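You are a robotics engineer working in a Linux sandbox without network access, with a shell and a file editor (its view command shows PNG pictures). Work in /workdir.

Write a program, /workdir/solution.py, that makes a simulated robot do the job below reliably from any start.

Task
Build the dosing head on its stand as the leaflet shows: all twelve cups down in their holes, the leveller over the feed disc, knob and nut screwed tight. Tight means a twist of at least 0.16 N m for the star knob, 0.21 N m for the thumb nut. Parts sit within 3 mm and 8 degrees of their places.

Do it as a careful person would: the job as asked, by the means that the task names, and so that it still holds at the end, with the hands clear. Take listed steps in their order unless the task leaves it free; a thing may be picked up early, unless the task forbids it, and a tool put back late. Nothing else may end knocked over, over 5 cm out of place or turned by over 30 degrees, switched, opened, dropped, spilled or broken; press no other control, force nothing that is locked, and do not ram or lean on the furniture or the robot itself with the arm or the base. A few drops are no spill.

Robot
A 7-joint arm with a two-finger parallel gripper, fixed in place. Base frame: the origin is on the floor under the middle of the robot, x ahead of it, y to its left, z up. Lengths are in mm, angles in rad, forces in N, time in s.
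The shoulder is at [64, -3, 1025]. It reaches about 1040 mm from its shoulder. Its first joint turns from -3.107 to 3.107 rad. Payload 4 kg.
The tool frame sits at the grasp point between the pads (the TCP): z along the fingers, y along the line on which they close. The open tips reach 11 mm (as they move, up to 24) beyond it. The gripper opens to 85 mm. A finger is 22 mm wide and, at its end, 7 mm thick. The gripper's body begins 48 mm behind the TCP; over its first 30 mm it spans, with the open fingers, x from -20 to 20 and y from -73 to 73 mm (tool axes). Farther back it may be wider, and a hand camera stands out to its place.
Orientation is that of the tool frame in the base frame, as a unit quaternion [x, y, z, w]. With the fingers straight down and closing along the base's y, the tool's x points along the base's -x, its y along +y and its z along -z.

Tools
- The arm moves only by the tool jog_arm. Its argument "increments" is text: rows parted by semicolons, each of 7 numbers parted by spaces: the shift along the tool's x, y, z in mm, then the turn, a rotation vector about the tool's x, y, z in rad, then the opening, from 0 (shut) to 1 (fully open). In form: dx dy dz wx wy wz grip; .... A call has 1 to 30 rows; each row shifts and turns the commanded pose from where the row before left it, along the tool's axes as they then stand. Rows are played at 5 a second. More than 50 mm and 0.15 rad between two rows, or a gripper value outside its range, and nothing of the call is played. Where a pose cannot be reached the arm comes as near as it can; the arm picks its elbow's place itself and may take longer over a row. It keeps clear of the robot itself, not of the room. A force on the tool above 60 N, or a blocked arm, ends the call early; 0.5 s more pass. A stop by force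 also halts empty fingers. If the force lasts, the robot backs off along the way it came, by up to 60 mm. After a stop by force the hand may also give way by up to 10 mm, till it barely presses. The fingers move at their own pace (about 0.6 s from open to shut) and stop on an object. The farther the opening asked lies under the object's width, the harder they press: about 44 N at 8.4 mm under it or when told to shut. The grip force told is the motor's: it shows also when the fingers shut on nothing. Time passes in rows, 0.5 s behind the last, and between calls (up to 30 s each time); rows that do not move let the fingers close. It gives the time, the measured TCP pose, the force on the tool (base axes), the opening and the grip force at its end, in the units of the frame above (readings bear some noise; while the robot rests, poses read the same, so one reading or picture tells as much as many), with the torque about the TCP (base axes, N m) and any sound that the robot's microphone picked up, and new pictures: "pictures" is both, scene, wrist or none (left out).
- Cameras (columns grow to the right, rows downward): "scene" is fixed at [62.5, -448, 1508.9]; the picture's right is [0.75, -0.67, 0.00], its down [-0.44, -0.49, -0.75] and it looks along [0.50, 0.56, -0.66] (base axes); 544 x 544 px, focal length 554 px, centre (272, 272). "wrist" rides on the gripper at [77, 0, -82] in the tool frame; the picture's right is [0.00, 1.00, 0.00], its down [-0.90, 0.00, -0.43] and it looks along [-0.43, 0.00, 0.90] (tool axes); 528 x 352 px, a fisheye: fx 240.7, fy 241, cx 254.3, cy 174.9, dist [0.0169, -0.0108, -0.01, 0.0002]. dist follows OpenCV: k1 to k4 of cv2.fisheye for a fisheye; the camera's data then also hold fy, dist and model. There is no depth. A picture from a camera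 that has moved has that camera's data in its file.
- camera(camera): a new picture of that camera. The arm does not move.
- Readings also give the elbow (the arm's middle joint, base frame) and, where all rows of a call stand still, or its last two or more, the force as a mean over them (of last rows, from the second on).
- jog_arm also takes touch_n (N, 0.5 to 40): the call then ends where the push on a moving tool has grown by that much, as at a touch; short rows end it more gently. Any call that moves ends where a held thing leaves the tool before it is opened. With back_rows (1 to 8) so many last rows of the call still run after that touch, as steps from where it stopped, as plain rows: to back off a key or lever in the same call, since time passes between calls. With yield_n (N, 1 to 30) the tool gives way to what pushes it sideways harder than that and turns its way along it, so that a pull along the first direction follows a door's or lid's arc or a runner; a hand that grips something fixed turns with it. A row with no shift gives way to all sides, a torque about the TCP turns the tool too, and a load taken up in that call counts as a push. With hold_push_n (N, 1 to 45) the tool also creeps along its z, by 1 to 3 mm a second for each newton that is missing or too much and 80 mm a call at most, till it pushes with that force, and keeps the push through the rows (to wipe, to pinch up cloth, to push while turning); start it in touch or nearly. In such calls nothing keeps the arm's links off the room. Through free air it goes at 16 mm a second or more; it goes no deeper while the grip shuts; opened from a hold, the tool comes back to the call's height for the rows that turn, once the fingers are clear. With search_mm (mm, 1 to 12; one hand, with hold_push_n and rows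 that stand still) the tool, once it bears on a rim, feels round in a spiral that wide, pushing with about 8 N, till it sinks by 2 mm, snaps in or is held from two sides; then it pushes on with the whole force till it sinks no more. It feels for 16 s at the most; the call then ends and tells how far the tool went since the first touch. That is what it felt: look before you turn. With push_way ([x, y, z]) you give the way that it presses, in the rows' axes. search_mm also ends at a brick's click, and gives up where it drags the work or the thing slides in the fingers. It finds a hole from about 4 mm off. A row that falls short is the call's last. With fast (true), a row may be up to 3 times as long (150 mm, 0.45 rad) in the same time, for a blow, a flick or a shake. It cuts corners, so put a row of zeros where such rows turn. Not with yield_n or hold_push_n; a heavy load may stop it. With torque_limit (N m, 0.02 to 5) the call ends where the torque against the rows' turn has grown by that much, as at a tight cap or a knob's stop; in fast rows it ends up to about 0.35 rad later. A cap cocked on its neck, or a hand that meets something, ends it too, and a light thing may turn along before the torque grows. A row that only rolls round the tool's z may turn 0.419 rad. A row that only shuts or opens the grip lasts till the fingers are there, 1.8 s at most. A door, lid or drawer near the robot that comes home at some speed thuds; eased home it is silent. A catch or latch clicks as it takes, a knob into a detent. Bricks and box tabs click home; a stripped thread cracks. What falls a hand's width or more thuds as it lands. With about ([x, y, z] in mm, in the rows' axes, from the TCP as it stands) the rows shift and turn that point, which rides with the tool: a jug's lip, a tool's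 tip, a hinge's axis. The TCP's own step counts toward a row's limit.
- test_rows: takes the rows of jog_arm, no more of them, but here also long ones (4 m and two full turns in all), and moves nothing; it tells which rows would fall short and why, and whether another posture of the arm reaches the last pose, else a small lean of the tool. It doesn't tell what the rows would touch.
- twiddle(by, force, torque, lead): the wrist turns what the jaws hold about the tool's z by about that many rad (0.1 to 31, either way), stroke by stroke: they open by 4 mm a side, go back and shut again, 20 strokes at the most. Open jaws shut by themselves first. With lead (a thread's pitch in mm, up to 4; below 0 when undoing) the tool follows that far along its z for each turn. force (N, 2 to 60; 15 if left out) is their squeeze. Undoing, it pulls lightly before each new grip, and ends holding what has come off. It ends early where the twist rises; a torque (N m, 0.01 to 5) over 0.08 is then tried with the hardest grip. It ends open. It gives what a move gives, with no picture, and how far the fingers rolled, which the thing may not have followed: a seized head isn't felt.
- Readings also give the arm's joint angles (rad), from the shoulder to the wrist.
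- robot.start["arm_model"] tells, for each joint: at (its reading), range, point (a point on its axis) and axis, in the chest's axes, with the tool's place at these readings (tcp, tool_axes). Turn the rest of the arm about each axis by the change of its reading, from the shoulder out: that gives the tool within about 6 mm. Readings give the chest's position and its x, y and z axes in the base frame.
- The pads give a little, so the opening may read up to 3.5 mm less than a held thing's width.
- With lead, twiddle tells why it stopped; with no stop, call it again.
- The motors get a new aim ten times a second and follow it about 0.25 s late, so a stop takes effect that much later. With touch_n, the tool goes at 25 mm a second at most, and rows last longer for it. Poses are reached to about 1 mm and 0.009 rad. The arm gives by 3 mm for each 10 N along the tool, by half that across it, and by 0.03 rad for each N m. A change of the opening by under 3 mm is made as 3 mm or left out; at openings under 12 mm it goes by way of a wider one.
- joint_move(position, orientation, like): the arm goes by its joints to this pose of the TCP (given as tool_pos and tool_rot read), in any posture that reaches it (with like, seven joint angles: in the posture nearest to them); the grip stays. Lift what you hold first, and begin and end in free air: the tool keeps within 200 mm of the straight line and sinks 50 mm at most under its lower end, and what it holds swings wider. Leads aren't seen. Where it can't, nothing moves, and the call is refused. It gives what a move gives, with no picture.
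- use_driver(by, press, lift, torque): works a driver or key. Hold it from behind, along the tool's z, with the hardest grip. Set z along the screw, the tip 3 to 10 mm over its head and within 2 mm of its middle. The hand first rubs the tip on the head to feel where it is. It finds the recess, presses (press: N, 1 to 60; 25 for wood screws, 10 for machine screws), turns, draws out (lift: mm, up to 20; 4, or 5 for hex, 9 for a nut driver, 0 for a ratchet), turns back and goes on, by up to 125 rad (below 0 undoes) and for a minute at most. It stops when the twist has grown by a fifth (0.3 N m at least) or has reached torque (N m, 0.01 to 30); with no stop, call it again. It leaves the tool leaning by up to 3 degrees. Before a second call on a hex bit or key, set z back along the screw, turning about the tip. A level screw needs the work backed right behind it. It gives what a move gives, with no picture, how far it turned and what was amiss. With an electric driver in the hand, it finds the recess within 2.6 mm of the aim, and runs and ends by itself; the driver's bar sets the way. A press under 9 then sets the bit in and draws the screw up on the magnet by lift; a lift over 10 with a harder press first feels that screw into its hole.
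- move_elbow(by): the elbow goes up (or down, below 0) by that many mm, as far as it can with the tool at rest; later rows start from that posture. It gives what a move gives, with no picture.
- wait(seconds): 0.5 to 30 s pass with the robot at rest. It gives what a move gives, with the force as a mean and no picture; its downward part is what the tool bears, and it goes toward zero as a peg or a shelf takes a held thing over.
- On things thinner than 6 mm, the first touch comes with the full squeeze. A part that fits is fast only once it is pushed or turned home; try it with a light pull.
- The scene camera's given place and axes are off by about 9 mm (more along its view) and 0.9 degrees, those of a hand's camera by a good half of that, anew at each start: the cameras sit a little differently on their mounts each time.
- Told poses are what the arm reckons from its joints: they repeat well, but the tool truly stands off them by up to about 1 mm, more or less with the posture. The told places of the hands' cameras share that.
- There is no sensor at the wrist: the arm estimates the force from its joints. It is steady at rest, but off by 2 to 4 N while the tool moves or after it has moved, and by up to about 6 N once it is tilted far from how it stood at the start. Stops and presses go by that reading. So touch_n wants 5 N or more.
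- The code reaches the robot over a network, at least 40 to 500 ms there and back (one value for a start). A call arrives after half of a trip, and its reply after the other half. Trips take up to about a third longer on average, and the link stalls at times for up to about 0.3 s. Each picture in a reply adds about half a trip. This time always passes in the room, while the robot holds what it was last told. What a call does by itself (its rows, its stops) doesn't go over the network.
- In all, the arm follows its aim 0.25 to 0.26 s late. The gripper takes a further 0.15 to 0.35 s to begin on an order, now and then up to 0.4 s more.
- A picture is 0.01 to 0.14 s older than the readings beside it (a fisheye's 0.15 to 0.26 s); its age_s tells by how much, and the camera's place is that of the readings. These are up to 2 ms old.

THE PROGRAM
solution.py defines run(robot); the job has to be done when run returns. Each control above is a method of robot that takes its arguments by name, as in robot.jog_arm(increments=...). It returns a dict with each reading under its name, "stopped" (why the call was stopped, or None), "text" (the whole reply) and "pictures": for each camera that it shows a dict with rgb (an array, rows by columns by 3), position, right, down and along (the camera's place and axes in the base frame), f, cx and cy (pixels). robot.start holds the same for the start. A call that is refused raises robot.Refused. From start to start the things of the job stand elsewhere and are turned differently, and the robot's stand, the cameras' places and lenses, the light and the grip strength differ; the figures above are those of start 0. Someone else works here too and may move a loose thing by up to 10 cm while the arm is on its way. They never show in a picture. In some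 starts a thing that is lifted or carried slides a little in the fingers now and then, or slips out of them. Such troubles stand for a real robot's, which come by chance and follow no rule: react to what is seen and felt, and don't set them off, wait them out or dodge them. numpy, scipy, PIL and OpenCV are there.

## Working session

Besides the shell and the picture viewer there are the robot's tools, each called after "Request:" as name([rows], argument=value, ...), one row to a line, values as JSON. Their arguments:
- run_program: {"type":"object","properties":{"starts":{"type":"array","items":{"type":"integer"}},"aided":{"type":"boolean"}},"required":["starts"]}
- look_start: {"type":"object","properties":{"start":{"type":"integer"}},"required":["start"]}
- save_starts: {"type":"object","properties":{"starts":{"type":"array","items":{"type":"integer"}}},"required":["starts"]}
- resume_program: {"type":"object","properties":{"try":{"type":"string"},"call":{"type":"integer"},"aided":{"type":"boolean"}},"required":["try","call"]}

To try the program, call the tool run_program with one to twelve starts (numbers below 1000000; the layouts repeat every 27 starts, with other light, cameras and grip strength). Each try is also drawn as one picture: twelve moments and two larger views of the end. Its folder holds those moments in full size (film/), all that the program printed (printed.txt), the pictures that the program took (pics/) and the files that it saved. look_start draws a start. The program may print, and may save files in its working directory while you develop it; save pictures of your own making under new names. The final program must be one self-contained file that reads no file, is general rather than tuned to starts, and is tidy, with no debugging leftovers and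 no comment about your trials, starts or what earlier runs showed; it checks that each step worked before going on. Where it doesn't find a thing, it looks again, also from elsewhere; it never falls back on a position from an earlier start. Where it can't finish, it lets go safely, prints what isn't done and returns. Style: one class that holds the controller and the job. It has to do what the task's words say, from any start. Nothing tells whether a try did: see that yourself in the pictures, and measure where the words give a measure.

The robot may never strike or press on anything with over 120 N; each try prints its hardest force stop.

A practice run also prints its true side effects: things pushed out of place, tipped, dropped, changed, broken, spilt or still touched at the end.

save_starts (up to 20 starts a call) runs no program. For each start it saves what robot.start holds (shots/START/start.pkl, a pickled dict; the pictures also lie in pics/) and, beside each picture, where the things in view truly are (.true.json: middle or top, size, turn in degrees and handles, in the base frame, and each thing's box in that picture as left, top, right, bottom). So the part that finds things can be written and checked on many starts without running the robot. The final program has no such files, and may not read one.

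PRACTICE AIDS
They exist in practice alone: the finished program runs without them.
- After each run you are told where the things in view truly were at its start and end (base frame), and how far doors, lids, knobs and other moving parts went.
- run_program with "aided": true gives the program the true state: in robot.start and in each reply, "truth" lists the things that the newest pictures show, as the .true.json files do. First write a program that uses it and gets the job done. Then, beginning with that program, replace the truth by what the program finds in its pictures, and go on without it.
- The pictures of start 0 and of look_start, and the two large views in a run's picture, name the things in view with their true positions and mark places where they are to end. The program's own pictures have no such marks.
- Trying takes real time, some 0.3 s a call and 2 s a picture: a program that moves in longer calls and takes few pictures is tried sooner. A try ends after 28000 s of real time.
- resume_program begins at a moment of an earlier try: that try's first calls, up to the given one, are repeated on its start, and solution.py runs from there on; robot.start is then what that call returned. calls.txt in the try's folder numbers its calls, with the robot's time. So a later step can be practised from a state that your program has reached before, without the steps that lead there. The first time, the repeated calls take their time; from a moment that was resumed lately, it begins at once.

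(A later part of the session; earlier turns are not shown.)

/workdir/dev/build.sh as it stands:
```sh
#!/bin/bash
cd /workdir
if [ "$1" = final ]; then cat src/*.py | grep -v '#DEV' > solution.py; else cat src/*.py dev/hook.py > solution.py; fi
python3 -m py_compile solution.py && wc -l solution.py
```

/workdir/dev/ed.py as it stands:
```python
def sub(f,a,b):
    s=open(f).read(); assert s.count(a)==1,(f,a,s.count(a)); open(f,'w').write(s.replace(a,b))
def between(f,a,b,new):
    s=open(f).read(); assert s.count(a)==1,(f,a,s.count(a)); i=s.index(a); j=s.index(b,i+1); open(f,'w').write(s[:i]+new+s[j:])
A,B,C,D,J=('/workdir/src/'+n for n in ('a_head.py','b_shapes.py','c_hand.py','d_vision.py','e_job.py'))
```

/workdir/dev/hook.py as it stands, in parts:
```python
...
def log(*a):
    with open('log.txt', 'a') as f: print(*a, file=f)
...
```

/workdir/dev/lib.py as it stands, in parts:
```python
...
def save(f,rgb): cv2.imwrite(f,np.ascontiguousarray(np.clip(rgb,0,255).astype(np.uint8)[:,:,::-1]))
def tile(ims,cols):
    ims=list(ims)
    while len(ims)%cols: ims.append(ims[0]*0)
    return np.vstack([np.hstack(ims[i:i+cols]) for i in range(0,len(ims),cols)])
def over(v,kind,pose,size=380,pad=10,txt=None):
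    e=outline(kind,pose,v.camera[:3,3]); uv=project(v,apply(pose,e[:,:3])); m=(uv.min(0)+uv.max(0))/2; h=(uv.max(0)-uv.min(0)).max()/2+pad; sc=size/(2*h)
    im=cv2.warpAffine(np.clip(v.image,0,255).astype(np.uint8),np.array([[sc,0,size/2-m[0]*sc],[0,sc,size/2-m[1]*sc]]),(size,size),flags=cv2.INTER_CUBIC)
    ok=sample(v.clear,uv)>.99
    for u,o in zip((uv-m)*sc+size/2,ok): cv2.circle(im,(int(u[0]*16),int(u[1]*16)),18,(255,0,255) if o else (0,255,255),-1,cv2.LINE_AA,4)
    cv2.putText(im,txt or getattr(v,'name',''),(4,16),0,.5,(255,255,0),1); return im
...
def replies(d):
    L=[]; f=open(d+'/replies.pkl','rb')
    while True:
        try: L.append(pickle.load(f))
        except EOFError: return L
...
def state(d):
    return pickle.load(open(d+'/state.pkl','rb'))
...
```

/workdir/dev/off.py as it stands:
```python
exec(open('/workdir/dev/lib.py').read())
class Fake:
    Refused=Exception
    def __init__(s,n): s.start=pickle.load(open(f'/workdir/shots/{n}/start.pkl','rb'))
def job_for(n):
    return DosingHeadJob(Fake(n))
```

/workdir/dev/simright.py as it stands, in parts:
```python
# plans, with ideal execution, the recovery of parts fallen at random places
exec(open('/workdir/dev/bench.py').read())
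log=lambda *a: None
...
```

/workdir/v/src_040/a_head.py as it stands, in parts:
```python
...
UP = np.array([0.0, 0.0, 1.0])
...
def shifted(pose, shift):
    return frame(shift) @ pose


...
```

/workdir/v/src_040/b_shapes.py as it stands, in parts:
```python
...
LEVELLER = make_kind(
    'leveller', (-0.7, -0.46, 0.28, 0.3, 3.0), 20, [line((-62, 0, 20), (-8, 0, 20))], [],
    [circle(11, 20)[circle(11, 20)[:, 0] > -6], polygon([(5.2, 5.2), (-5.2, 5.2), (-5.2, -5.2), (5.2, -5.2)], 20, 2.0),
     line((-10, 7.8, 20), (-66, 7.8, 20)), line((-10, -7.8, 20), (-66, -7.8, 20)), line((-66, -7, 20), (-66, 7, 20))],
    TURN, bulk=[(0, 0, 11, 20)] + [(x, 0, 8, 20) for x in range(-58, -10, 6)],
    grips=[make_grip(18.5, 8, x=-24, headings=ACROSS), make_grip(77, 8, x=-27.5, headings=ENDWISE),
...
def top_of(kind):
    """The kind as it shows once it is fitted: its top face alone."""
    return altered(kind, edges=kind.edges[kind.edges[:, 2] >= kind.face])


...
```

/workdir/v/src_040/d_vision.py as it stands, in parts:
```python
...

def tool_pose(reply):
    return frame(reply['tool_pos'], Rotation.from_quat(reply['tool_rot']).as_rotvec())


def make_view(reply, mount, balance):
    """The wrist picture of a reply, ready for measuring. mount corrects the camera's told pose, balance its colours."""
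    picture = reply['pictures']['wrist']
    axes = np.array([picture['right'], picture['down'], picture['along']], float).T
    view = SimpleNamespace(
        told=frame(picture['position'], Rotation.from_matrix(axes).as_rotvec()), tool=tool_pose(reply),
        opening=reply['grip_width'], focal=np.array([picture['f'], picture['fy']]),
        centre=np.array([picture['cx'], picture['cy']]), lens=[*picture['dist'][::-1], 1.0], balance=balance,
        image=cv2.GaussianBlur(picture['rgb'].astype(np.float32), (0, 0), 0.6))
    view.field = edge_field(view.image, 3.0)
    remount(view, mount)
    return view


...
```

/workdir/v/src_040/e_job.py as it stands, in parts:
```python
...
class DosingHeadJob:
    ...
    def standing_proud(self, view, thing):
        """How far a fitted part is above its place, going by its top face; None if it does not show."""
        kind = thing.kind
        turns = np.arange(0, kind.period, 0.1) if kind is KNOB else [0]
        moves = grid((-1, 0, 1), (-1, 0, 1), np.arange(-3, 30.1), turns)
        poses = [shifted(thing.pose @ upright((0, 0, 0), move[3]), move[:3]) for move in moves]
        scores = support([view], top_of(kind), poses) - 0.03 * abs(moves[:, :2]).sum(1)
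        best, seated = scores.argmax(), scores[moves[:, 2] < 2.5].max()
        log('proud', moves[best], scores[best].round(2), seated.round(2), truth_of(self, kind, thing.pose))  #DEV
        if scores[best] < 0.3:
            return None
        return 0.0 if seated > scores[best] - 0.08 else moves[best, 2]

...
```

Request:
run_program(starts=[228,229,230,231,232,233,234,235,236,237,238,239])

```text
start 228: the program ran to its end; ended at 1126 s after 497 calls; force stops 0; side effects: none; picture: runs/040_start228/film.png
truly, at the start (base frame, mm): thrust bush middle [432.0, 344.0, 748.0], turned 177.0 degrees; cup disc middle [691.0, 502.0, 753.0], turned -71.0 degrees; wide cup middle [455.0, 686.0, 754.0], turned -104.0 degrees; wide cup middle [631.0, 663.0, 754.0], turned -51.0 degrees; wide cup middle [526.0, 486.0, 754.0], turned -167.0 degrees; wide cup middle [507.0, 202.0, 754.0], turned 43.0 degrees; wide cup middle [522.0, 626.0, 754.0], turned -161.0 degrees; wide cup middle [534.0, 290.0, 754.0], turned 47.0 degrees; dose spacer middle [458.0, 120.0, 746.0], turned 12.0 degrees; feed disc middle [803.0, -122.0, 752.0], turned -155.0 degrees; narrow cup middle [606.0, -44.0, 763.0], turned 21.0 degrees; narrow cup middle [538.0, -157.0, 763.0], turned 146.0 degrees; narrow cup middle [543.0, 131.0, 763.0], turned 175.0 degrees; narrow cup middle [539.0, -2.0, 763.0], turned -41.0 degrees; narrow cup middle [460.0, 3.0, 763.0], turned -107.0 degrees; narrow cup middle [635.0, -136.0, 763.0], turned 85.0 degrees
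truly, at the end (base frame, mm): cup disc middle [665.0, 260.0, 787.0], turned -30.0 degrees; wide cup middle [639.0, 306.0, 773.0], turned 132.0 degrees; wide cup middle [613.0, 260.0, 773.0], turned -140.0 degrees; wide cup middle [640.0, 215.0, 773.0], turned -165.0 degrees; wide cup middle [692.0, 305.0, 773.0], turned 76.0 degrees; feed disc middle [665.0, 260.0, 824.0], turned -91.0 degrees; narrow cup middle [639.0, 215.0, 799.0], turned 64.0 degrees; narrow cup middle [639.0, 306.0, 799.0], turned 145.0 degrees; narrow cup middle [691.0, 214.0, 799.0], turned 118.0 degrees; narrow cup middle [691.0, 305.0, 799.0], turned 78.0 degrees; narrow cup middle [717.0, 260.0, 799.0], turned -38.0 degrees; narrow cup middle [613.0, 261.0, 799.0], turned 99.0 degrees; post sleeve middle [665.0, 163.0, 811.0], turned -157.0 degrees; leaf leveller middle [665.0, 190.0, 835.0], turned -91.0 degrees; star knob middle [665.0, 260.0, 848.0], turned 0.0 degrees; thumb nut middle [665.0, 163.0, 854.0], turned -3.0 degrees
The dosing head is built.

start 229: the program ran to its end; ended at 1381 s after 606 calls; force stops 0; side effects: none; picture: runs/040_start229/film.png
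truly, at the start (base frame, mm): thrust bush middle [454.0, 421.0, 748.0], turned 141.0 degrees; cup disc middle [673.0, 354.0, 753.0], turned -82.0 degrees; wide cup middle [443.0, 134.0, 754.0], turned -90.0 degrees; wide cup middle [529.0, 451.0, 754.0], turned -90.0 degrees; wide cup middle [629.0, 588.0, 754.0], turned 160.0 degrees; wide cup middle [782.0, 158.0, 754.0], turned 178.0 degrees; wide cup middle [548.0, 328.0, 754.0], turned -86.0 degrees; wide cup middle [731.0, 496.0, 754.0], turned -101.0 degrees; dose spacer middle [454.0, 212.0, 746.0], turned 60.0 degrees; feed disc middle [652.0, -78.0, 752.0], turned 173.0 degrees; narrow cup middle [680.0, -210.0, 763.0], turned -64.0 degrees; narrow cup middle [440.0, -203.0, 763.0], turned 159.0 degrees; narrow cup middle [521.0, -179.0, 763.0], turned 165.0 degrees; narrow cup middle [492.0, -73.0, 763.0], turned 104.0 degrees; narrow cup middle [698.0, -307.0, 763.0], turned -112.0 degrees; narrow cup middle [521.0, 39.0, 763.0], turned -124.0 degrees
truly, at the end (base frame, mm): cup disc middle [665.0, 160.0, 787.0], turned -90.0 degrees; wide cup middle [640.0, 115.0, 773.0], turned -46.0 degrees; wide cup middle [613.0, 159.0, 773.0], turned 100.0 degrees; feed disc middle [665.0, 160.0, 824.0], turned -149.0 degrees; narrow cup middle [639.0, 115.0, 799.0], turned 12.0 degrees; narrow cup middle [691.0, 205.0, 799.0], turned -148.0 degrees; narrow cup middle [613.0, 159.0, 799.0], turned -55.0 degrees; narrow cup middle [639.0, 205.0, 799.0], turned 109.0 degrees; narrow cup middle [717.0, 160.0, 799.0], turned -45.0 degrees; narrow cup middle [691.0, 115.0, 799.0], turned -154.0 degrees; post sleeve middle [665.0, 62.0, 811.0], turned 18.0 degrees; leaf leveller middle [665.0, 90.0, 835.0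], turned -90.0 degrees; star knob middle [665.0, 160.0, 848.0], turned 61.0 degrees; thumb nut middle [665.0, 63.0, 854.0], turned -151.0 degrees
The dosing head is built.

start 230: the program ran to its end; ended at 1258 s after 567 calls; force stops 0; side effects: none; picture: runs/040_start230/film.png
truly, at the start (base frame, mm): thrust bush middle [679.0, 249.0, 748.0], turned -46.0 degrees; cup disc middle [694.0, 475.0, 753.0], turned -71.0 degrees; wide cup middle [457.0, 103.0, 754.0], turned -43.0 degrees; wide cup middle [553.0, 193.0, 754.0], turned -72.0 degrees; wide cup middle [472.0, 561.0, 754.0], turned -130.0 degrees; wide cup middle [572.0, 311.0, 754.0], turned -138.0 degrees; wide cup middle [494.0, 430.0, 754.0], turned -56.0 degrees; wide cup middle [484.0, 206.0, 754.0], turned 158.0 degrees; dose spacer middle [445.0, 280.0, 746.0], turned 162.0 degrees; feed disc middle [707.0, -155.0, 752.0], turned -10.0 degrees; narrow cup middle [430.0, -214.0, 763.0], turned -95.0 degrees; narrow cup middle [559.0, 75.0, 763.0], turned -153.0 degrees; narrow cup middle [506.0, -384.0, 763.0], turned -81.0 degrees; narrow cup middle [457.0, -43.0, 763.0], turned 73.0 degrees; narrow cup middle [539.0, -232.0, 763.0], turned -23.0 degrees; narrow cup middle [445.0, -297.0, 763.0], turned -180.0 degrees
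truly, at the end (base frame, mm): cup disc middle [665.0, 110.0, 787.0], turned -150.0 degrees; wide cup middle [639.0, 65.0, 773.0], turned 15.0 degrees; wide cup middle [691.0, 155.0, 773.0], turned 166.0 degrees; wide cup middle [613.0, 109.0, 773.0], turned -26.0 degrees; wide cup middle [638.0, 154.0, 773.0], turned 111.0 degrees; feed disc middle [665.0, 110.0, 824.0], turned 31.0 degrees; narrow cup middle [692.0, 65.0, 799.0], turned -92.0 degrees; narrow cup middle [717.0, 110.0, 799.0], turned 172.0 degrees; narrow cup middle [613.0, 109.0, 799.0], turned -28.0 degrees; narrow cup middle [638.0, 155.0, 799.0], turned 82.0 degrees; narrow cup middle [640.0, 65.0, 799.0], turned 35.0 degrees; narrow cup middle [691.0, 155.0, 799.0], turned -109.0 degrees; post sleeve middle [665.0, 12.0, 811.0], turned 0.0 degrees; leaf leveller middle [665.0, 40.0, 835.0], turned -91.0 degrees; star knob middle [665.0, 110.0, 848.0], turned 1.0 degrees; thumb nut middle [665.0, 13.0, 854.0], turned -156.0 degrees
The dosing head is built.

start 231: the program ran to its end; ended at 1239 s after 513 calls; force stops 0; side effects: none; picture: runs/040_start231/film.png
truly, at the start (base frame, mm): thrust bush middle [561.0, 121.0, 748.0], turned -51.0 degrees; cup disc middle [471.0, 508.0, 753.0], turned -34.0 degrees; wide cup middle [325.0, 429.0, 754.0], turned 148.0 degrees; wide cup middle [485.0, 303.0, 754.0], turned -169.0 degrees; wide cup middle [272.0, 671.0, 754.0], turned -81.0 degrees; wide cup middle [305.0, 315.0, 754.0], turned 16.0 degrees; wide cup middle [437.0, 355.0, 754.0], turned -50.0 degrees; wide cup middle [354.0, 633.0, 754.0], turned 123.0 degrees; dose spacer middle [635.0, 140.0, 746.0], turned 88.0 degrees; feed disc middle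 [821.0, 157.0, 752.0], turned -61.0 degrees; narrow cup middle [513.0, 218.0, 763.0], turned -89.0 degrees; narrow cup middle [659.0, 83.0, 763.0], turned 64.0 degrees; narrow cup middle [700.0, -91.0, 763.0], turned -90.0 degrees; narrow cup middle [602.0, 37.0, 763.0], turned 17.0 degrees; narrow cup middle [821.0, -51.0, 763.0], turned 41.0 degrees; narrow cup middle [693.0, -17.0, 763.0], turned -125.0 degrees
truly, at the end (base frame, mm): cup disc middle [605.0, 336.0, 787.0], turned -165.0 degrees; wide cup middle [554.0, 349.0, 773.0], turned 72.0 degrees; wide cup middle [618.0, 286.0, 773.0], turned 10.0 degrees; wide cup middle [592.0, 387.0, 773.0], turned -165.0 degrees; wide cup middle [568.0, 299.0, 773.0], turned 56.0 degrees; feed disc middle [605.0, 336.0, 824.0], turned -45.0 degrees; narrow cup middle [642.0, 374.0, 799.0], turned -31.0 degrees; narrow cup middle [591.0, 387.0, 799.0], turned 121.0 degrees; narrow cup middle [568.0, 299.0, 799.0], turned -40.0 degrees; narrow cup middle [618.0, 287.0, 799.0], turned 133.0 degrees; narrow cup middle [654.0, 323.0, 799.0], turned 38.0 degrees; narrow cup middle [554.0, 349.0, 799.0], turned -78.0 degrees; post sleeve middle [673.0, 267.0, 811.0], turned -86.0 degrees; leaf leveller middle [654.0, 287.0, 835.0], turned -46.0 degrees; star knob middle [604.0, 336.0, 848.0], turned -14.0 degrees; thumb nut middle [673.0, 268.0, 854.0], turned 87.0 degrees
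The dosing head is built.

start 232: the program ran to its end; ended at 1888 s after 848 calls; force stops 0; side effects: none; picture: runs/040_start232/film.png
truly, at the start (base frame, mm): thrust bush middle [542.0, 231.0, 748.0], turned -180.0 degrees; cup disc middle [752.0, 405.0, 753.0], turned -107.0 degrees; wide cup middle [462.0, 49.0, 754.0], turned -148.0 degrees; wide cup middle [645.0, 266.0, 754.0], turned -93.0 degrees; wide cup middle [474.0, 236.0, 754.0], turned 45.0 degrees; wide cup middle [736.0, 267.0, 754.0], turned 155.0 degrees; wide cup middle [424.0, 156.0, 754.0], turned 177.0 degrees; wide cup middle [491.0, 141.0, 754.0], turned 174.0 degrees; dose spacer middle [414.0, 317.0, 746.0], turned -74.0 degrees; feed disc middle [698.0, -273.0, 752.0], turned -93.0 degrees; narrow cup middle [562.0, -230.0, 763.0], turned -28.0 degrees; narrow cup middle [567.0, -116.0, 763.0], turned 161.0 degrees; narrow cup middle [442.0, -206.0, 763.0], turned -159.0 degrees; narrow cup middle [468.0, -11.0, 763.0], turned 180.0 degrees; narrow cup middle [385.0, -190.0, 763.0], turned 161.0 degrees; narrow cup middle [474.0, -314.0, 763.0], turned -132.0 degrees
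truly, at the end (base frame, mm): cup disc middle [615.0, 110.0, 787.0], turned -90.0 degrees; wide cup middle [563.0, 110.0, 773.0], turned -53.0 degrees; wide cup middle [589.0, 155.0, 773.0], turned -179.0 degrees; wide cup middle [588.0, 65.0, 773.0], turned -108.0 degrees; feed disc middle [615.0, 110.0, 824.0], turned -30.0 degrees; narrow cup middle [667.0, 109.0, 799.0], turned 0.0 degrees; narrow cup middle [563.0, 110.0, 799.0], turned 160.0 degrees; narrow cup middle [641.0, 154.0, 799.0], turned -114.0 degrees; narrow cup middle [589.0, 155.0, 799.0], turned 142.0 degrees; narrow cup middle [640.0, 65.0, 799.0], turned 174.0 degrees; narrow cup middle [588.0, 64.0, 799.0], turned -74.0 degrees; post sleeve middle [614.0, 13.0, 811.0], turned -121.0 degrees; leaf leveller middle [615.0, 40.0, 835.0], turned -90.0 degrees; star knob middle [615.0, 110.0, 848.0], turned 180.0 degrees; thumb nut middle [615.0, 13.0, 854.0], turned 127.0 degrees
Setback: the wide cup slipped out of the fingers.
Setback: the wide cup slipped out of the fingers.
Setback: the wide cup slipped out of the fingers.
Setback: the post sleeve slipped out of the fingers.
The dosing head is built.

start 233: the program ran to its end; ended at 1601 s after 724 calls; force stops 0; side effects: none; picture: runs/040_start233/film.png
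truly, at the start (base frame, mm): thrust bush middle [479.0, 108.0, 748.0], turned 18.0 degrees; cup disc middle [667.0, 342.0, 753.0], turned -105.0 degrees; wide cup middle [678.0, 566.0, 754.0], turned 38.0 degrees; wide cup middle [521.0, 258.0, 754.0], turned -146.0 degrees; wide cup middle [537.0, 484.0, 754.0], turned 155.0 degrees; wide cup middle [509.0, 398.0, 754.0], turned -158.0 degrees; wide cup middle [439.0, 571.0, 754.0], turned 108.0 degrees; wide cup middle [762.0, 479.0, 754.0], turned 172.0 degrees; dose spacer middle [766.0, 92.0, 746.0], turned -178.0 degrees; feed disc middle [684.0, -54.0, 752.0], turned 78.0 degrees; narrow cup middle [509.0, -195.0, 763.0], turned 25.0 degrees; narrow cup middle [566.0, -272.0, 763.0], turned 89.0 degrees; narrow cup middle [626.0, -214.0, 763.0], turned 126.0 degrees; narrow cup middle [748.0, -234.0, 763.0], turned 153.0 degrees; narrow cup middle [448.0, 42.0, 763.0], turned 169.0 degrees; narrow cup middle [440.0, -69.0, 763.0], turned -129.0 degrees
truly, at the end (base frame, mm): cup disc middle [665.0, 160.0, 787.0], turned -90.0 degrees; wide cup middle [639.0, 115.0, 773.0], turned -76.0 degrees; wide cup middle [614.0, 160.0, 773.0], turned 45.0 degrees; feed disc middle [665.0, 160.0, 824.0], turned 90.0 degrees; narrow cup middle [691.0, 115.0, 799.0], turned -6.0 degrees; narrow cup middle [614.0, 160.0, 799.0], turned 111.0 degrees; narrow cup middle [639.0, 115.0, 799.0], turned 158.0 degrees; narrow cup middle [717.0, 159.0, 799.0], turned 139.0 degrees; narrow cup middle [640.0, 206.0, 799.0], turned 139.0 degrees; narrow cup middle [692.0, 205.0, 799.0], turned -77.0 degrees; post sleeve middle [665.0, 62.0, 811.0], turned 10.0 degrees; leaf leveller middle [665.0, 90.0, 835.0], turned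 -90.0 degrees; star knob middle [665.0, 160.0, 848.0], turned 121.0 degrees; thumb nut middle [665.0, 63.0, 854.0], turned -50.0 degrees
Setback: the thrust bush slipped out of the fingers.
Setback: the wide cup slipped out of the fingers.
Setback: the wide cup slipped out of the fingers.
The dosing head is built.

start 234: the program ran to its end; ended at 1242 s after 533 calls; force stops 0; side effects: none; picture: runs/040_start234/film.png
truly, at the start (base frame, mm): thrust bush middle [463.0, 679.0, 748.0], turned -14.0 degrees; cup disc middle [718.0, 531.0, 753.0], turned -128.0 degrees; wide cup middle [492.0, 36.0, 754.0], turned -28.0 degrees; wide cup middle [523.0, 346.0, 754.0], turned 40.0 degrees; wide cup middle [467.0, 446.0, 754.0], turned -8.0 degrees; wide cup middle [462.0, 537.0, 754.0], turned -148.0 degrees; wide cup middle [368.0, 555.0, 754.0], turned 69.0 degrees; wide cup middle [404.0, 443.0, 754.0], turned -125.0 degrees; dose spacer middle [442.0, 280.0, 746.0], turned 172.0 degrees; feed disc middle [651.0, -22.0, 752.0], turned -100.0 degrees; narrow cup middle [417.0, -54.0, 763.0], turned 49.0 degrees; narrow cup middle [387.0, 11.0, 763.0], turned -51.0 degrees; narrow cup middle [493.0, -302.0, 763.0], turned 47.0 degrees; narrow cup middle [388.0, 89.0, 763.0], turned -80.0 degrees; narrow cup middle [464.0, -115.0, 763.0], turned -127.0 degrees; narrow cup middle [766.0, -174.0, 763.0], turned -161.0 degrees
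truly, at the end (base frame, mm): cup disc middle [615.0, 210.0, 787.0], turned 150.0 degrees; wide cup middle [590.0, 165.0, 773.0], turned 82.0 degrees; wide cup middle [590.0, 255.0, 773.0], turned 79.0 degrees; wide cup middle [563.0, 210.0, 773.0], turned 12.0 degrees; wide cup middle [642.0, 255.0, 773.0], turned 173.0 degrees; feed disc middle [615.0, 210.0, 824.0], turned -90.0 degrees; narrow cup middle [589.0, 165.0, 799.0], turned 88.0 degrees; narrow cup middle [589.0, 255.0, 799.0], turned -97.0 degrees; narrow cup middle [563.0, 209.0, 799.0], turned 175.0 degrees; narrow cup middle [641.0, 165.0, 799.0], turned -129.0 degrees; narrow cup middle [667.0, 209.0, 799.0], turned -131.0 degrees; narrow cup middle [641.0, 254.0, 799.0], turned -104.0 degrees; post sleeve middle [615.0, 113.0, 811.0], turned -28.0 degrees; leaf leveller middle [615.0, 140.0, 835.0], turned -91.0 degrees; star knob middle [615.0, 210.0, 848.0], turned 0.0 degrees; thumb nut middle [615.0, 113.0, 854.0], turned -162.0 degrees
The dosing head is built.

start 235: the program ran to its end; ended at 1141 s after 510 calls; force stops 0; side effects: none; picture: runs/040_start235/film.png
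truly, at the start (base frame, mm): thrust bush middle [452.0, 265.0, 748.0], turned -115.0 degrees; cup disc middle [617.0, 371.0, 753.0], turned 92.0 degrees; wide cup middle [730.0, 204.0, 754.0], turned 50.0 degrees; wide cup middle [537.0, 588.0, 754.0], turned 117.0 degrees; wide cup middle [426.0, 481.0, 754.0], turned -98.0 degrees; wide cup middle [439.0, 389.0, 754.0], turned 100.0 degrees; wide cup middle [649.0, 512.0, 754.0], turned 23.0 degrees; wide cup middle [518.0, 698.0, 754.0], turned -145.0 degrees; dose spacer middle [419.0, 171.0, 746.0], turned -176.0 degrees; feed disc middle [621.0, -13.0, 752.0], turned -103.0 degrees; narrow cup middle [423.0, -194.0, 763.0], turned -50.0 degrees; narrow cup middle [386.0, 115.0, 763.0], turned -145.0 degrees; narrow cup middle [775.0, -134.0, 763.0], turned -116.0 degrees; narrow cup middle [486.0, 186.0, 763.0], turned -54.0 degrees; narrow cup middle [448.0, 75.0, 763.0], turned -46.0 degrees; narrow cup middle [594.0, -191.0, 763.0], turned -63.0 degrees
truly, at the end (base frame, mm): cup disc middle [615.0, 210.0, 787.0], turned 90.0 degrees; wide cup middle [642.0, 165.0, 773.0], turned 98.0 degrees; wide cup middle [590.0, 164.0, 773.0], turned 97.0 degrees; wide cup middle [563.0, 209.0, 773.0], turned -4.0 degrees; feed disc middle [615.0, 210.0, 824.0], turned -90.0 degrees; narrow cup middle [641.0, 255.0, 799.0], turned 10.0 degrees; narrow cup middle [589.0, 255.0, 799.0], turned 163.0 degrees; narrow cup middle [642.0, 165.0, 799.0], turned 134.0 degrees; narrow cup middle [590.0, 165.0, 799.0], turned -57.0 degrees; narrow cup middle [563.0, 210.0, 799.0], turned -82.0 degrees; narrow cup middle [668.0, 211.0, 799.0], turned -20.0 degrees; post sleeve middle [615.0, 113.0, 811.0], turned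 37.0 degrees; leaf leveller middle [615.0, 140.0, 835.0], turned -90.0 degrees; star knob middle [615.0, 210.0, 848.0], turned 180.0 degrees; thumb nut middle [615.0, 113.0, 854.0], turned 103.0 degrees
The dosing head is built.

start 236: the program ran to its end; ended at 1340 s after 591 calls; force stops 0; side effects: none; picture: runs/040_start236/film.png
truly, at the start (base frame, mm): thrust bush middle [531.0, 15.0, 748.0], turned 162.0 degrees; cup disc middle [791.0, 358.0, 753.0], turned -91.0 degrees; wide cup middle [510.0, 246.0, 754.0], turned -7.0 degrees; wide cup middle [645.0, 565.0, 754.0], turned -69.0 degrees; wide cup middle [551.0, 460.0, 754.0], turned -168.0 degrees; wide cup middle [681.0, 494.0, 754.0], turned -108.0 degrees; wide cup middle [531.0, 381.0, 754.0], turned -93.0 degrees; wide cup middle [419.0, 471.0, 754.0], turned -118.0 degrees; dose spacer middle [449.0, 380.0, 746.0], turned -67.0 degrees; feed disc middle [620.0, -122.0, 752.0], turned -89.0 degrees; narrow cup middle [556.0, 135.0, 763.0], turned 140.0 degrees; narrow cup middle [463.0, 2.0, 763.0], turned -107.0 degrees; narrow cup middle [475.0, -372.0, 763.0], turned 44.0 degrees; narrow cup middle [482.0, -249.0, 763.0], turned 41.0 degrees; narrow cup middle [499.0, -97.0, 763.0], turned -112.0 degrees; narrow cup middle [638.0, -319.0, 763.0], turned -177.0 degrees
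truly, at the end (base frame, mm): cup disc middle [665.0, 110.0, 787.0], turned -150.0 degrees; wide cup middle [640.0, 155.0, 773.0], turned -153.0 degrees; wide cup middle [612.0, 110.0, 773.0], turned -161.0 degrees; wide cup middle [638.0, 65.0, 773.0], turned -117.0 degrees; feed disc middle [665.0, 110.0, 824.0], turned -91.0 degrees; narrow cup middle [716.0, 109.0, 799.0], turned 164.0 degrees; narrow cup middle [690.0, 65.0, 799.0], turned -156.0 degrees; narrow cup middle [613.0, 110.0, 799.0], turned 108.0 degrees; narrow cup middle [691.0, 155.0, 799.0], turned 101.0 degrees; narrow cup middle [639.0, 155.0, 799.0], turned -123.0 degrees; narrow cup middle [638.0, 65.0, 799.0], turned -123.0 degrees; post sleeve middle [665.0, 13.0, 811.0], turned -137.0 degrees; leaf leveller middle [665.0, 40.0, 835.0], turned -90.0 degrees; star knob middle [665.0, 110.0, 848.0], turned 120.0 degrees; thumb nut middle [665.0, 13.0, 854.0], turned 163.0 degrees
Setback: the leveller slipped out of the fingers.
Setback: the thumb nut slipped out of the fingers.
The dosing head is built.

start 237: the program ran to its end; ended at 1337 s after 524 calls; force stops 0; side effects: none; picture: runs/040_start237/film.png
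truly, at the start (base frame, mm): thrust bush middle [424.0, 382.0, 748.0], turned -110.0 degrees; cup disc middle [579.0, 384.0, 753.0], turned -83.0 degrees; wide cup middle [448.0, 488.0, 754.0], turned 98.0 degrees; wide cup middle [312.0, 372.0, 754.0], turned -144.0 degrees; wide cup middle [387.0, 463.0, 754.0], turned -175.0 degrees; wide cup middle [315.0, 299.0, 754.0], turned 131.0 degrees; wide cup middle [414.0, 325.0, 754.0], turned -2.0 degrees; wide cup middle [392.0, 657.0, 754.0], turned 8.0 degrees; dose spacer middle [380.0, 20.0, 746.0], turned -77.0 degrees; feed disc middle [600.0, -110.0, 752.0], turned 4.0 degrees; narrow cup middle [516.0, -337.0, 763.0], turned 36.0 degrees; narrow cup middle [350.0, 184.0, 763.0], turned 25.0 degrees; narrow cup middle [438.0, -59.0, 763.0], turned 48.0 degrees; narrow cup middle [461.0, 218.0, 763.0], turned -64.0 degrees; narrow cup middle [529.0, 29.0, 763.0], turned -74.0 degrees; narrow cup middle [692.0, -296.0, 763.0], turned -31.0 degrees
truly, at the end (base frame, mm): cup disc middle [565.0, 160.0, 787.0], turned -30.0 degrees; wide cup middle [513.0, 159.0, 773.0], turned 130.0 degrees; wide cup middle [539.0, 204.0, 773.0], turned 99.0 degrees; wide cup middle [591.0, 205.0, 773.0], turned -141.0 degrees; feed disc middle [565.0, 160.0, 824.0], turned 31.0 degrees; narrow cup middle [540.0, 115.0, 799.0], turned 92.0 degrees; narrow cup middle [539.0, 204.0, 799.0], turned 52.0 degrees; narrow cup middle [592.0, 115.0, 799.0], turned 31.0 degrees; narrow cup middle [591.0, 206.0, 799.0], turned 167.0 degrees; narrow cup middle [513.0, 159.0, 799.0], turned -133.0 degrees; narrow cup middle [617.0, 160.0, 799.0], turned -49.0 degrees; post sleeve middle [565.0, 63.0, 811.0], turned -105.0 degrees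; leaf leveller middle [565.0, 90.0, 835.0], turned -91.0 degrees; star knob middle [565.0, 160.0, 848.0], turned 121.0 degrees; thumb nut middle [565.0, 63.0, 854.0], turned -58.0 degrees
Setback: the wide cup slipped out of the fingers.
The dosing head is built.

start 238: the program ran to its end; ended at 1850 s after 803 calls; force stops 0; side effects: none; picture: runs/040_start238/film.png
truly, at the start (base frame, mm): thrust bush middle [523.0, -52.0, 748.0], turned -165.0 degrees; cup disc middle [599.0, 542.0, 753.0], turned -67.0 degrees; wide cup middle [346.0, 312.0, 754.0], turned -98.0 degrees; wide cup middle [412.0, 342.0, 754.0], turned -1.0 degrees; wide cup middle [496.0, 379.0, 754.0], turned -163.0 degrees; wide cup middle [368.0, 544.0, 754.0], turned 130.0 degrees; wide cup middle [742.0, 361.0, 754.0], turned -153.0 degrees; wide cup middle [635.0, 344.0, 754.0], turned 98.0 degrees; dose spacer middle [404.0, 237.0, 746.0], turned -149.0 degrees; feed disc middle [639.0, -64.0, 752.0], turned 95.0 degrees; narrow cup middle [426.0, 122.0, 763.0], turned 173.0 degrees; narrow cup middle [450.0, -229.0, 763.0], turned -151.0 degrees; narrow cup middle [550.0, -191.0, 763.0], turned 169.0 degrees; narrow cup middle [405.0, 9.0, 763.0], turned -86.0 degrees; narrow cup middle [422.0, -141.0, 763.0], turned 149.0 degrees; narrow cup middle [529.0, -298.0, 763.0], turned 19.0 degrees
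truly, at the end (base frame, mm): cup disc middle [615.0, 160.0, 787.0], turned -149.0 degrees; wide cup middle [590.0, 114.0, 773.0], turned -15.0 degrees; wide cup middle [563.0, 159.0, 773.0], turned 141.0 degrees; feed disc middle [615.0, 160.0, 824.0], turned 91.0 degrees; narrow cup middle [588.0, 205.0, 799.0], turned 99.0 degrees; narrow cup middle [563.0, 159.0, 799.0], turned -128.0 degrees; narrow cup middle [667.0, 161.0, 799.0], turned 58.0 degrees; narrow cup middle [643.0, 115.0, 799.0], turned -70.0 degrees; narrow cup middle [640.0, 206.0, 799.0], turned -170.0 degrees; narrow cup middle [590.0, 114.0, 799.0], turned 95.0 degrees; post sleeve middle [616.0, 63.0, 811.0], turned -120.0 degrees; leaf leveller middle [615.0, 90.0, 835.0], turned -91.0 degrees; star knob middle [615.0, 160.0, 848.0], turned -121.0 degrees; thumb nut middle [615.0, 63.0, 854.0], turned 119.0 degrees
Setback: the wide cup slipped out of the fingers.
Setback: the narrow cup slipped out of the fingers.
The dosing head is built.

start 239: the program ran to its end; ended at 1335 s after 552 calls; force stops 0; side effects: none; picture: runs/040_start239/film.png
truly, at the start (base frame, mm): thrust bush middle [459.0, 180.0, 748.0], turned -161.0 degrees; cup disc middle [625.0, 529.0, 753.0], turned -15.0 degrees; wide cup middle [448.0, 400.0, 754.0], turned 92.0 degrees; wide cup middle [392.0, 608.0, 754.0], turned 153.0 degrees; wide cup middle [524.0, 662.0, 754.0], turned 137.0 degrees; wide cup middle [495.0, 302.0, 754.0], turned -53.0 degrees; wide cup middle [436.0, 478.0, 754.0], turned -110.0 degrees; wide cup middle [478.0, 746.0, 754.0], turned 28.0 degrees; dose spacer middle [648.0, 391.0, 746.0], turned -138.0 degrees; feed disc middle [644.0,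 28.0, 752.0], turned -108.0 degrees; narrow cup middle [379.0, 378.0, 763.0], turned -53.0 degrees; narrow cup middle [476.0, -247.0, 763.0], turned 173.0 degrees; narrow cup middle [839.0, -65.0, 763.0], turned 0.0 degrees; narrow cup middle [468.0, -11.0, 763.0], turned 167.0 degrees; narrow cup middle [494.0, 103.0, 763.0], turned -89.0 degrees; narrow cup middle [505.0, 49.0, 763.0], turned -15.0 degrees
truly, at the end (base frame, mm): cup disc middle [615.0, 260.0, 787.0], turned -31.0 degrees; wide cup middle [588.0, 216.0, 773.0], turned 105.0 degrees; wide cup middle [590.0, 305.0, 773.0], turned 4.0 degrees; wide cup middle [563.0, 261.0, 773.0], turned -65.0 degrees; feed disc middle [615.0, 260.0, 824.0], turned -91.0 degrees; narrow cup middle [588.0, 216.0, 799.0], turned -86.0 degrees; narrow cup middle [563.0, 261.0, 799.0], turned -129.0 degrees; narrow cup middle [642.0, 304.0, 799.0], turned 46.0 degrees; narrow cup middle [590.0, 306.0, 799.0], turned -78.0 degrees; narrow cup middle [641.0, 215.0, 799.0], turned -165.0 degrees; narrow cup middle [667.0, 259.0, 799.0], turned 43.0 degrees; post sleeve middle [615.0, 163.0, 811.0], turned -65.0 degrees; leaf leveller middle [615.0, 190.0, 835.0], turned -90.0 degrees; star knob middle [615.0, 260.0, 848.0], turned 2.0 degrees; thumb nut middle [615.0, 163.0, 854.0], turned 180.0 degrees
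Setback: the leveller stands 6 mm proud.
The dosing head is built.
```

```bash
cd /workdir; for d in runs/040_start*; do echo "== $d"; grep -E '^(SETB|forget|search|probe|END|hidden|  !)|MOVED|None' $d/log.txt | grep -v 'first touch\|twiddle\|left the\|^forget' | cut -c1-110 | tr '\n' '|' | cut -c1-700; echo; done; awk '/STEP leveller/{f=1} /STEP thumb/{f=0} f' runs/040_start239/log.txt | grep -v "^seen\|^route" | cut -c1-200
```

```text
== runs/040_start228
END cpu 64 left 0|

== runs/040_start229
plan toppled narrow cup 100.0 None|plan leveller 100.0 None|END cpu 142 left 0|

== runs/040_start230
plan leveller 100.0 None|search [ 0.31 -1.3   0.  ] 0.34883116739194975 stopped in row 3: it sank and bears again, or is held from two |END cpu 168 left 0|

== runs/040_start231
plan leveller 100.0 None|END cpu 69 left 0|

== runs/040_start232
SETBACK the wide cup slipped out of the fingers |plan toppled wide cup 100.0 None|SETBACK the wide cup slipped out of the fingers |SETBACK the wide cup slipped out of the fingers |plan toppled wide cup 100.0 None|SETBACK the post sleeve slipped out of the fingers |END cpu 289 left 0|

== runs/040_start233
SETBACK the thrust bush slipped out of the fingers |SETBACK the wide cup slipped out of the fingers |plan toppled wide cup 100.0 None|SETBACK the wide cup slipped out of the fingers |plan toppled wide cup 100.0 None|END cpu 210 left 0|

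== runs/040_start234
END cpu 80 left 0|

== runs/040_start235
END cpu 70 left 0|

== runs/040_start236
plan leveller 100.0 None|SETBACK the leveller slipped out of the fingers |SETBACK the thumb nut slipped out of the fingers |search [4.9  0.41 0.  ] 8.181467470596203 stopped in row 3: it sank and bears again, or is held from two sides|END cpu 154 left 0|

== runs/040_start237
SETBACK the wide cup slipped out of the fingers |END cpu 74 left 0|

== runs/040_start238
SETBACK the wide cup slipped out of the fingers |SETBACK the narrow cup slipped out of the fingers |plan toppled narrow cup 100.0 None|plan toppled narrow cup 100.0 None|plan toppled narrow cup 100.0 None|plan leveller 100.0 None|END cpu 325 left 0|

== runs/040_start239
SETBACK the leveller stands 6 mm proud |END cpu 75 left 0|

STEP leveller 998.6
plan leveller 7.2 (0.0, 18.5, 8)
  [pic 111 call 467]
  [pic 112 call 470]
sure leveller 0.89
  [pic 113 call 473]
grasp [-0.16 -0.48 23.8 ] [-0.38 -0.23 23.8 ] [0.88] 16.0
release [614.3 162.8 824. ] 7.3 0.0
  [pic 114 call 478]
hold [0.79] 0.81 [ 0.04 -0.01 -0.04] 0.86 [-0.07 -3.19  4.27] [-0.    0.04]  -1.57 
entry [-0.21  0.2  41.7 ]
lowered 1.0 0.0
  [pic 115 call 486]
proud [0. 0. 6. 0.] 0.63 0.55 
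SETBACK the leveller stands 6 mm proud 
plan leveller 0.3 (0.0, 18.5, 8)
  [pic 116 call 490]
  [pic 117 call 493]
sure leveller 0.79
  [pic 118 call 496]
grasp [-0.28  0.58 24.1 ] [-0.23  0.31 24.1 ] [0.82] 16.0
release [572.   24.2 740. ] 0.0 0.0
  [pic 119 call 500]
hold [0.83] 0.93 [-0.01 -0.04 -1.2 ] 0.94 [-4.29 -0.26 -4.25] [ 0.06 -0.  ]  -0.01 
plan leveller 1.0 (0.0, 18.5, 8)
  [pic 120 call 507]
  [pic 121 call 510]
sure leveller 0.89
  [pic 122 call 513]
grasp [-0.06 -0.03 24.6 ] [-0.28  0.05 24.6 ] [0.95] 16.0
release [614.3 162.8 824. ] 1.0 0.0
  [pic 123 call 518]
hold [0.87] 0.87 [-0.02 -0.    0.22] 0.89 [-0.19  1.32  1.38] [ 0. -0.]  1.57 
entry [ 0.12 -0.16 41.46]
lowered 1.1 0.0
  [pic 124 call 525]
proud [0. 0. 2. 0.] 0.66 0.66 
```

```bash
cd /workdir && cat > /tmp/t2.py <<'E'
import glob,re,collections,numpy as np
R=collections.defaultdict(list)
for d in sorted(glob.glob('runs/03[79]_start*')+glob.glob('runs/04*_start*')):
    name=None
    for l in open(d+'/log.txt'):
        if l.startswith('STEP'): name=' '.join(l.split()[1:-1])
        if l.startswith('  [pic'): pic=int(l.split()[1])
        if l.startswith('lowered'): low=float(l.split()[1])
        if l.startswith('proud'):
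            m=re.match(r'proud \[(.*?)\] (\S+) (\S+)',l); mv=[float(x) for x in m[1].split()]
            R[name].append((float(m[2])-float(m[3]),mv[2],float(m[2]),low,d[5:],pic))
for k,v in R.items():
    v.sort(reverse=True); print(k,len(v),'min best %.2f'%min(x[2] for x in v),'z',np.percentile([x[1] for x in v],[0,10,50,90,100]),[(round(x[0],2),*x[1:]) for x in v[:3] if x[0]>0.02])
E
python3 /tmp/t2.py; cat > /tmp/t1.py <<'E'
exec(open('/workdir/dev/bench.py').read())
d='runs/040_start239'; S=state(d); L=replies(d)
p=[p for n,p,s in S['built'] if n=='leveller'][0]
ims=[]
for n in (115,117,124):
    v=P(d,n,S['mount'],L); ims+=[over(v,top_of(LEVELLER),p,330,30),over(v,top_of(LEVELLER),shifted(p,6*UP),330,30)]
save('/tmp/a.png',tile(ims[::2]+ims[1::2],3))
E
python3 /tmp/t1.py
```

```text
thrust bush 28 min best 0.42 z [-3.  -1.3  0.   6.3 20. ] [(0.03, 14.0, 0.47, 0.3, '040_start234', 33), (0.02, 6.0, 0.46, 0.2, '037_start225', 21)]
cup disc 28 min best 0.82 z [-2.  -1.  -0.5  0.3  1. ] []
wide cup 168 min best 0.80 z [-3. -2. -1.  1.  3.] []
dose spacer 28 min best 0.55 z [-3.  -2.3 -1.   1.   3. ] []
feed disc 28 min best 0.75 z [-1.  -0.3  0.   0.3  1. ] []
narrow cup 168 min best 0.46 z [-3. -2. -1.  0.  4.] []
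star knob 28 min best 0.51 z [-1. -1.  0.  1.  1.] []
post sleeve 28 min best 0.67 z [-3. -1.  0.  1.  2.] []
leveller 29 min best 0.58 z [0. 1. 2. 3. 6.] [(0.08, 6.0, 0.63, 1.0, '040_start239', 115), (0.06, 6.0, 0.6, 0.5, '040_start233', 163)]
thumb nut 27 min best 0.64 z [-1.  -1.   2.   3.4  4. ] [(0.05, 4.0, 0.69, 8.4, '040_start233', 168), (0.03, 4.0, 0.67, 9.9, '037_start217', 119), (0.02, 3.0, 0.81, 9.6, '040_start234', 128)]
```

View /tmp/a.png

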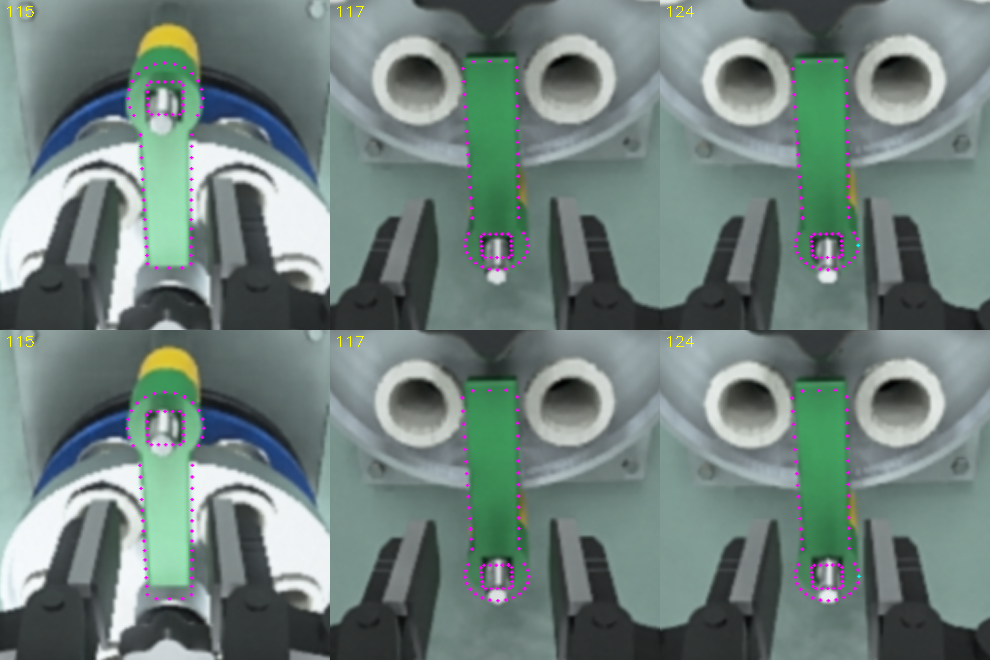

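```bash
cd /workdir && cat > /tmp/e.py <<'E'
exec(open('/workdir/dev/ed.py').read())
sub(J,"scores[moves[:, 2] < 2.5].max()","scores[moves[:, 2] <= 3].max()")
sub(J,"seated > scores[best] - 0.08","seated > scores[best] - 0.12")
E
python3 /tmp/e.py; n=$(grep -n "plan toppled narrow" runs/040_start229/log.txt | head -1 | cut -d: -f1); head -$((n+12)) runs/040_start229/log.txt | grep -n "forget\|suspects\|plan toppled\|STEP narrow" | cut -c1-260 | tail -22
```

```text
191:STEP narrow cup 411.2
208:STEP narrow cup 444.8
225:STEP narrow cup 476.5
231:forget narrow cup [ 520. -182.]
238:suspects 264 [('toppled narrow cup', [591.0, -242.0, 740.0], 0.98, (0.58, 0.01, 1.01)), ('toppled narrow cup', [521.0, -0.0, 740.0], 0.13, (0.18, 0.01, 0.21)), ('toppled narrow cup', [561.0, -228.0, 740.0], 0.13, (0.09, 0.0, 0.13))] 
242:suspects 24 [('toppled narrow cup', [592.0, -242.0, 740.0], 0.93, (0.44, 0.03, 1.0)), ('toppled narrow cup', [561.0, -228.0, 740.0], 0.1, (0.06, 0.01, 0.11))] 
244:plan toppled narrow cup 100.0 None
245:plan toppled narrow cup 1.1 (0.0, 28, 6.0)
```

```bash
cd /workdir && sed -n '208,232p' runs/040_start229/log.txt | cut -c1-230; cat > /tmp/t1.py <<'E'
exec(open('/workdir/dev/bench.py').read())
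d='runs/040_start229'; S=state(d); L=replies(d)
for r in L:
    if 435<r['clock']<490 and r['name']=='jog_arm': print(r['call'],r['clock'],r['tool_pos'],r['grip_width'],r.get('sound') or '',end=' | ')
E
python3 /tmp/t1.py
```

```text
STEP narrow cup 444.8
plan narrow cup 8.3 (0.0, 32, 35)
  [pic 72 call 295]
seen [('narrow cup', [680.5, -210.7], 0.9), ('thumb nut', [541.6, -269.9], 0.67), ('leveller', [815.5, -151.0], 0.57)]
  [pic 73 call 298]
sure narrow cup 0.82
  [pic 74 call 301]
grasp [-0.5   0.57 23.2 ] [-0.35  0.16 23.2 ] [0.72] 31.2
release [639.4 114.4 776. ] 7.0 17.5
route 0.4 [ 60.  60.  60.  60.  60.  68.  92. 116. 140. 140. 140. 140.]
  [pic 75 call 306]
hold [0.64] 0.66 [ 0.   -0.   -0.65] 0.68 [-1.46 -0.59 -2.7 ] [-0.01  0.01]  0.4 
disc [665.43 159.35] 90.3 [0.79]
entry [ 0.19  0.02 45.75]
lowered 16.4 17.5
  [pic 76 call 313]
proud [0. 1. 0. 0.] 0.65 0.65 
STEP narrow cup 476.5
plan narrow cup 8.6 (0.0, 32, 35)
  [pic 77 call 317]
seen [('narrow cup', [521.1, -179.2], 0.91), ('thumb nut', [541.5, -269.2], 0.83)]
  [pic 78 call 320]
sure narrow cup 0.03
forget narrow cup [ 520. -182.]
  [pic 79 call 324]
281 435.1 [712.9, 159.2, 903.7] 30.8  | 282 436.3 [713.9, 159.6, 889.2] 30.8  | 285 438.5 [713.7, 160.0, 882.3] 30.8  | 286 439.4 [713.7, 159.7, 879.8] 30.8  | 287 441.2 [713.5, 160.0, 848.4] 30.8  | 288 442.9 [713.6, 160.0, 848.3] 39.6  | 289 443.7 [713.3, 159.8, 865.8] 39.6  | 292 447.1 [713.2, 159.9, 900.2] 45.6  | 293 449.7 [679.0, -210.1, 897.5] 45.6  | 296 456.0 [680.6, -210.4, 824.0] 45.6  | 299 458.3 [680.3, -211.6, 819.9] 45.6  | 300 459.8 [680.8, -210.7, 797.9] 45.6  | 301 461.4 [681.1, -210.5, 798.2] 31.2  | 302 462.7 [680.8, -210.5, 858.2] 31.2  | 303 465.6 [637.7, 114.7, 937.0] 31.2  | 304 468.1 [640.5, 114.9, 888.3] 31.2  | 307 470.5 [640.1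, 114.4, 882.8] 31.2  | 308 471.3 [640.2, 114.3, 880.6] 31.2  | 309 473.1 [640.3, 114.2, 851.3] 31.2  | 310 474.5 [640.2, 114.1, 852.5] 40.0  | 311 475.3 [640.3, 114.9, 867.4] 40.0  | 314 478.9 [639.8, 114.2, 897.6] 46.0  | 315 481.3 [520.4, -179.8, 897.9] 46.0  | 318 487.6 [521.1, -178.9, 824.0] 46.0  | 
```

```bash
cd /workdir && dev/build.sh final && python3 - <<'E'
import ast,re,collections
s=open('solution.py').read(); t=ast.parse(s)
words=collections.Counter(re.findall(r'[A-Za-z_]\w*',s))
names={n.name for n in ast.walk(t) if isinstance(n,(ast.FunctionDef,ast.ClassDef))}|{n.id for n in ast.walk(t) if isinstance(n,ast.Name)}|{n.attr for n in ast.walk(t) if isinstance(n,ast.Attribute) and isinstance(n.ctx,ast.Store)}
import builtins
print('once:',[n for n in names if words[n]==1 and not hasattr(builtins,n)])
for f in ast.walk(t):
    if isinstance(f,ast.FunctionDef):
        st={n.id for n in ast.walk(f) if isinstance(n,ast.Name) and isinstance(n.ctx,ast.Store)}|{a.arg for a in f.args.args}
        ld={n.id for n in ast.walk(f) if isinstance(n,ast.Name) and isinstance(n.ctx,ast.Load)}
        if st-ld-{'_'}: print(f.name,st-ld-{'_'})
print('classes',[n.name for n in ast.walk(t) if isinstance(n,ast.ClassDef)], 'long',[i for i,l in enumerate(s.split('\n')) if len(l)>120])
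E
grep -n "log(\|truth\|open(\|DEV\|trial\|print(" solution.py | grep -v "np.log\|log(red" | cut -c1-140; grep -n -B2 "^# -----" solution.py | grep -v "^[0-9]*-$" | grep -v "^--" | cut -c1-60; grep -n "cost, path = " solution.py
```

```text
1804 solution.py
once: []
standing_proud {'self'}
classes ['DosingHeadJob'] long []
1653:            trial = upright(home[:3, 3] + (x, y, 0), yaw_of(home) + turn)
1654:            start = self.tool_for(trial, height)
1656:            self.follow([self.tool_for(trial, max(height - 9, above))], touch_n=7)
1658:                return trial
1758:            print(f'The {step.kind.name} does not come tight.')
1770:            print(f'Setback: {setback}.')
1800:        print(f'Not fitted: {undone}.' if undone else 'The dosing head is built.')
24:# -------------------------------------------------------
70:# -------------------------------------------------------
387-            for x, inner, outer, top in thing.kind.bulk]
389:# ------------------------------------------------------
473:# ------------------------------------------------------
877:# ------------------------------------------------------
1038:        cost, path = min(routes, key=lambda item: item[0])
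```

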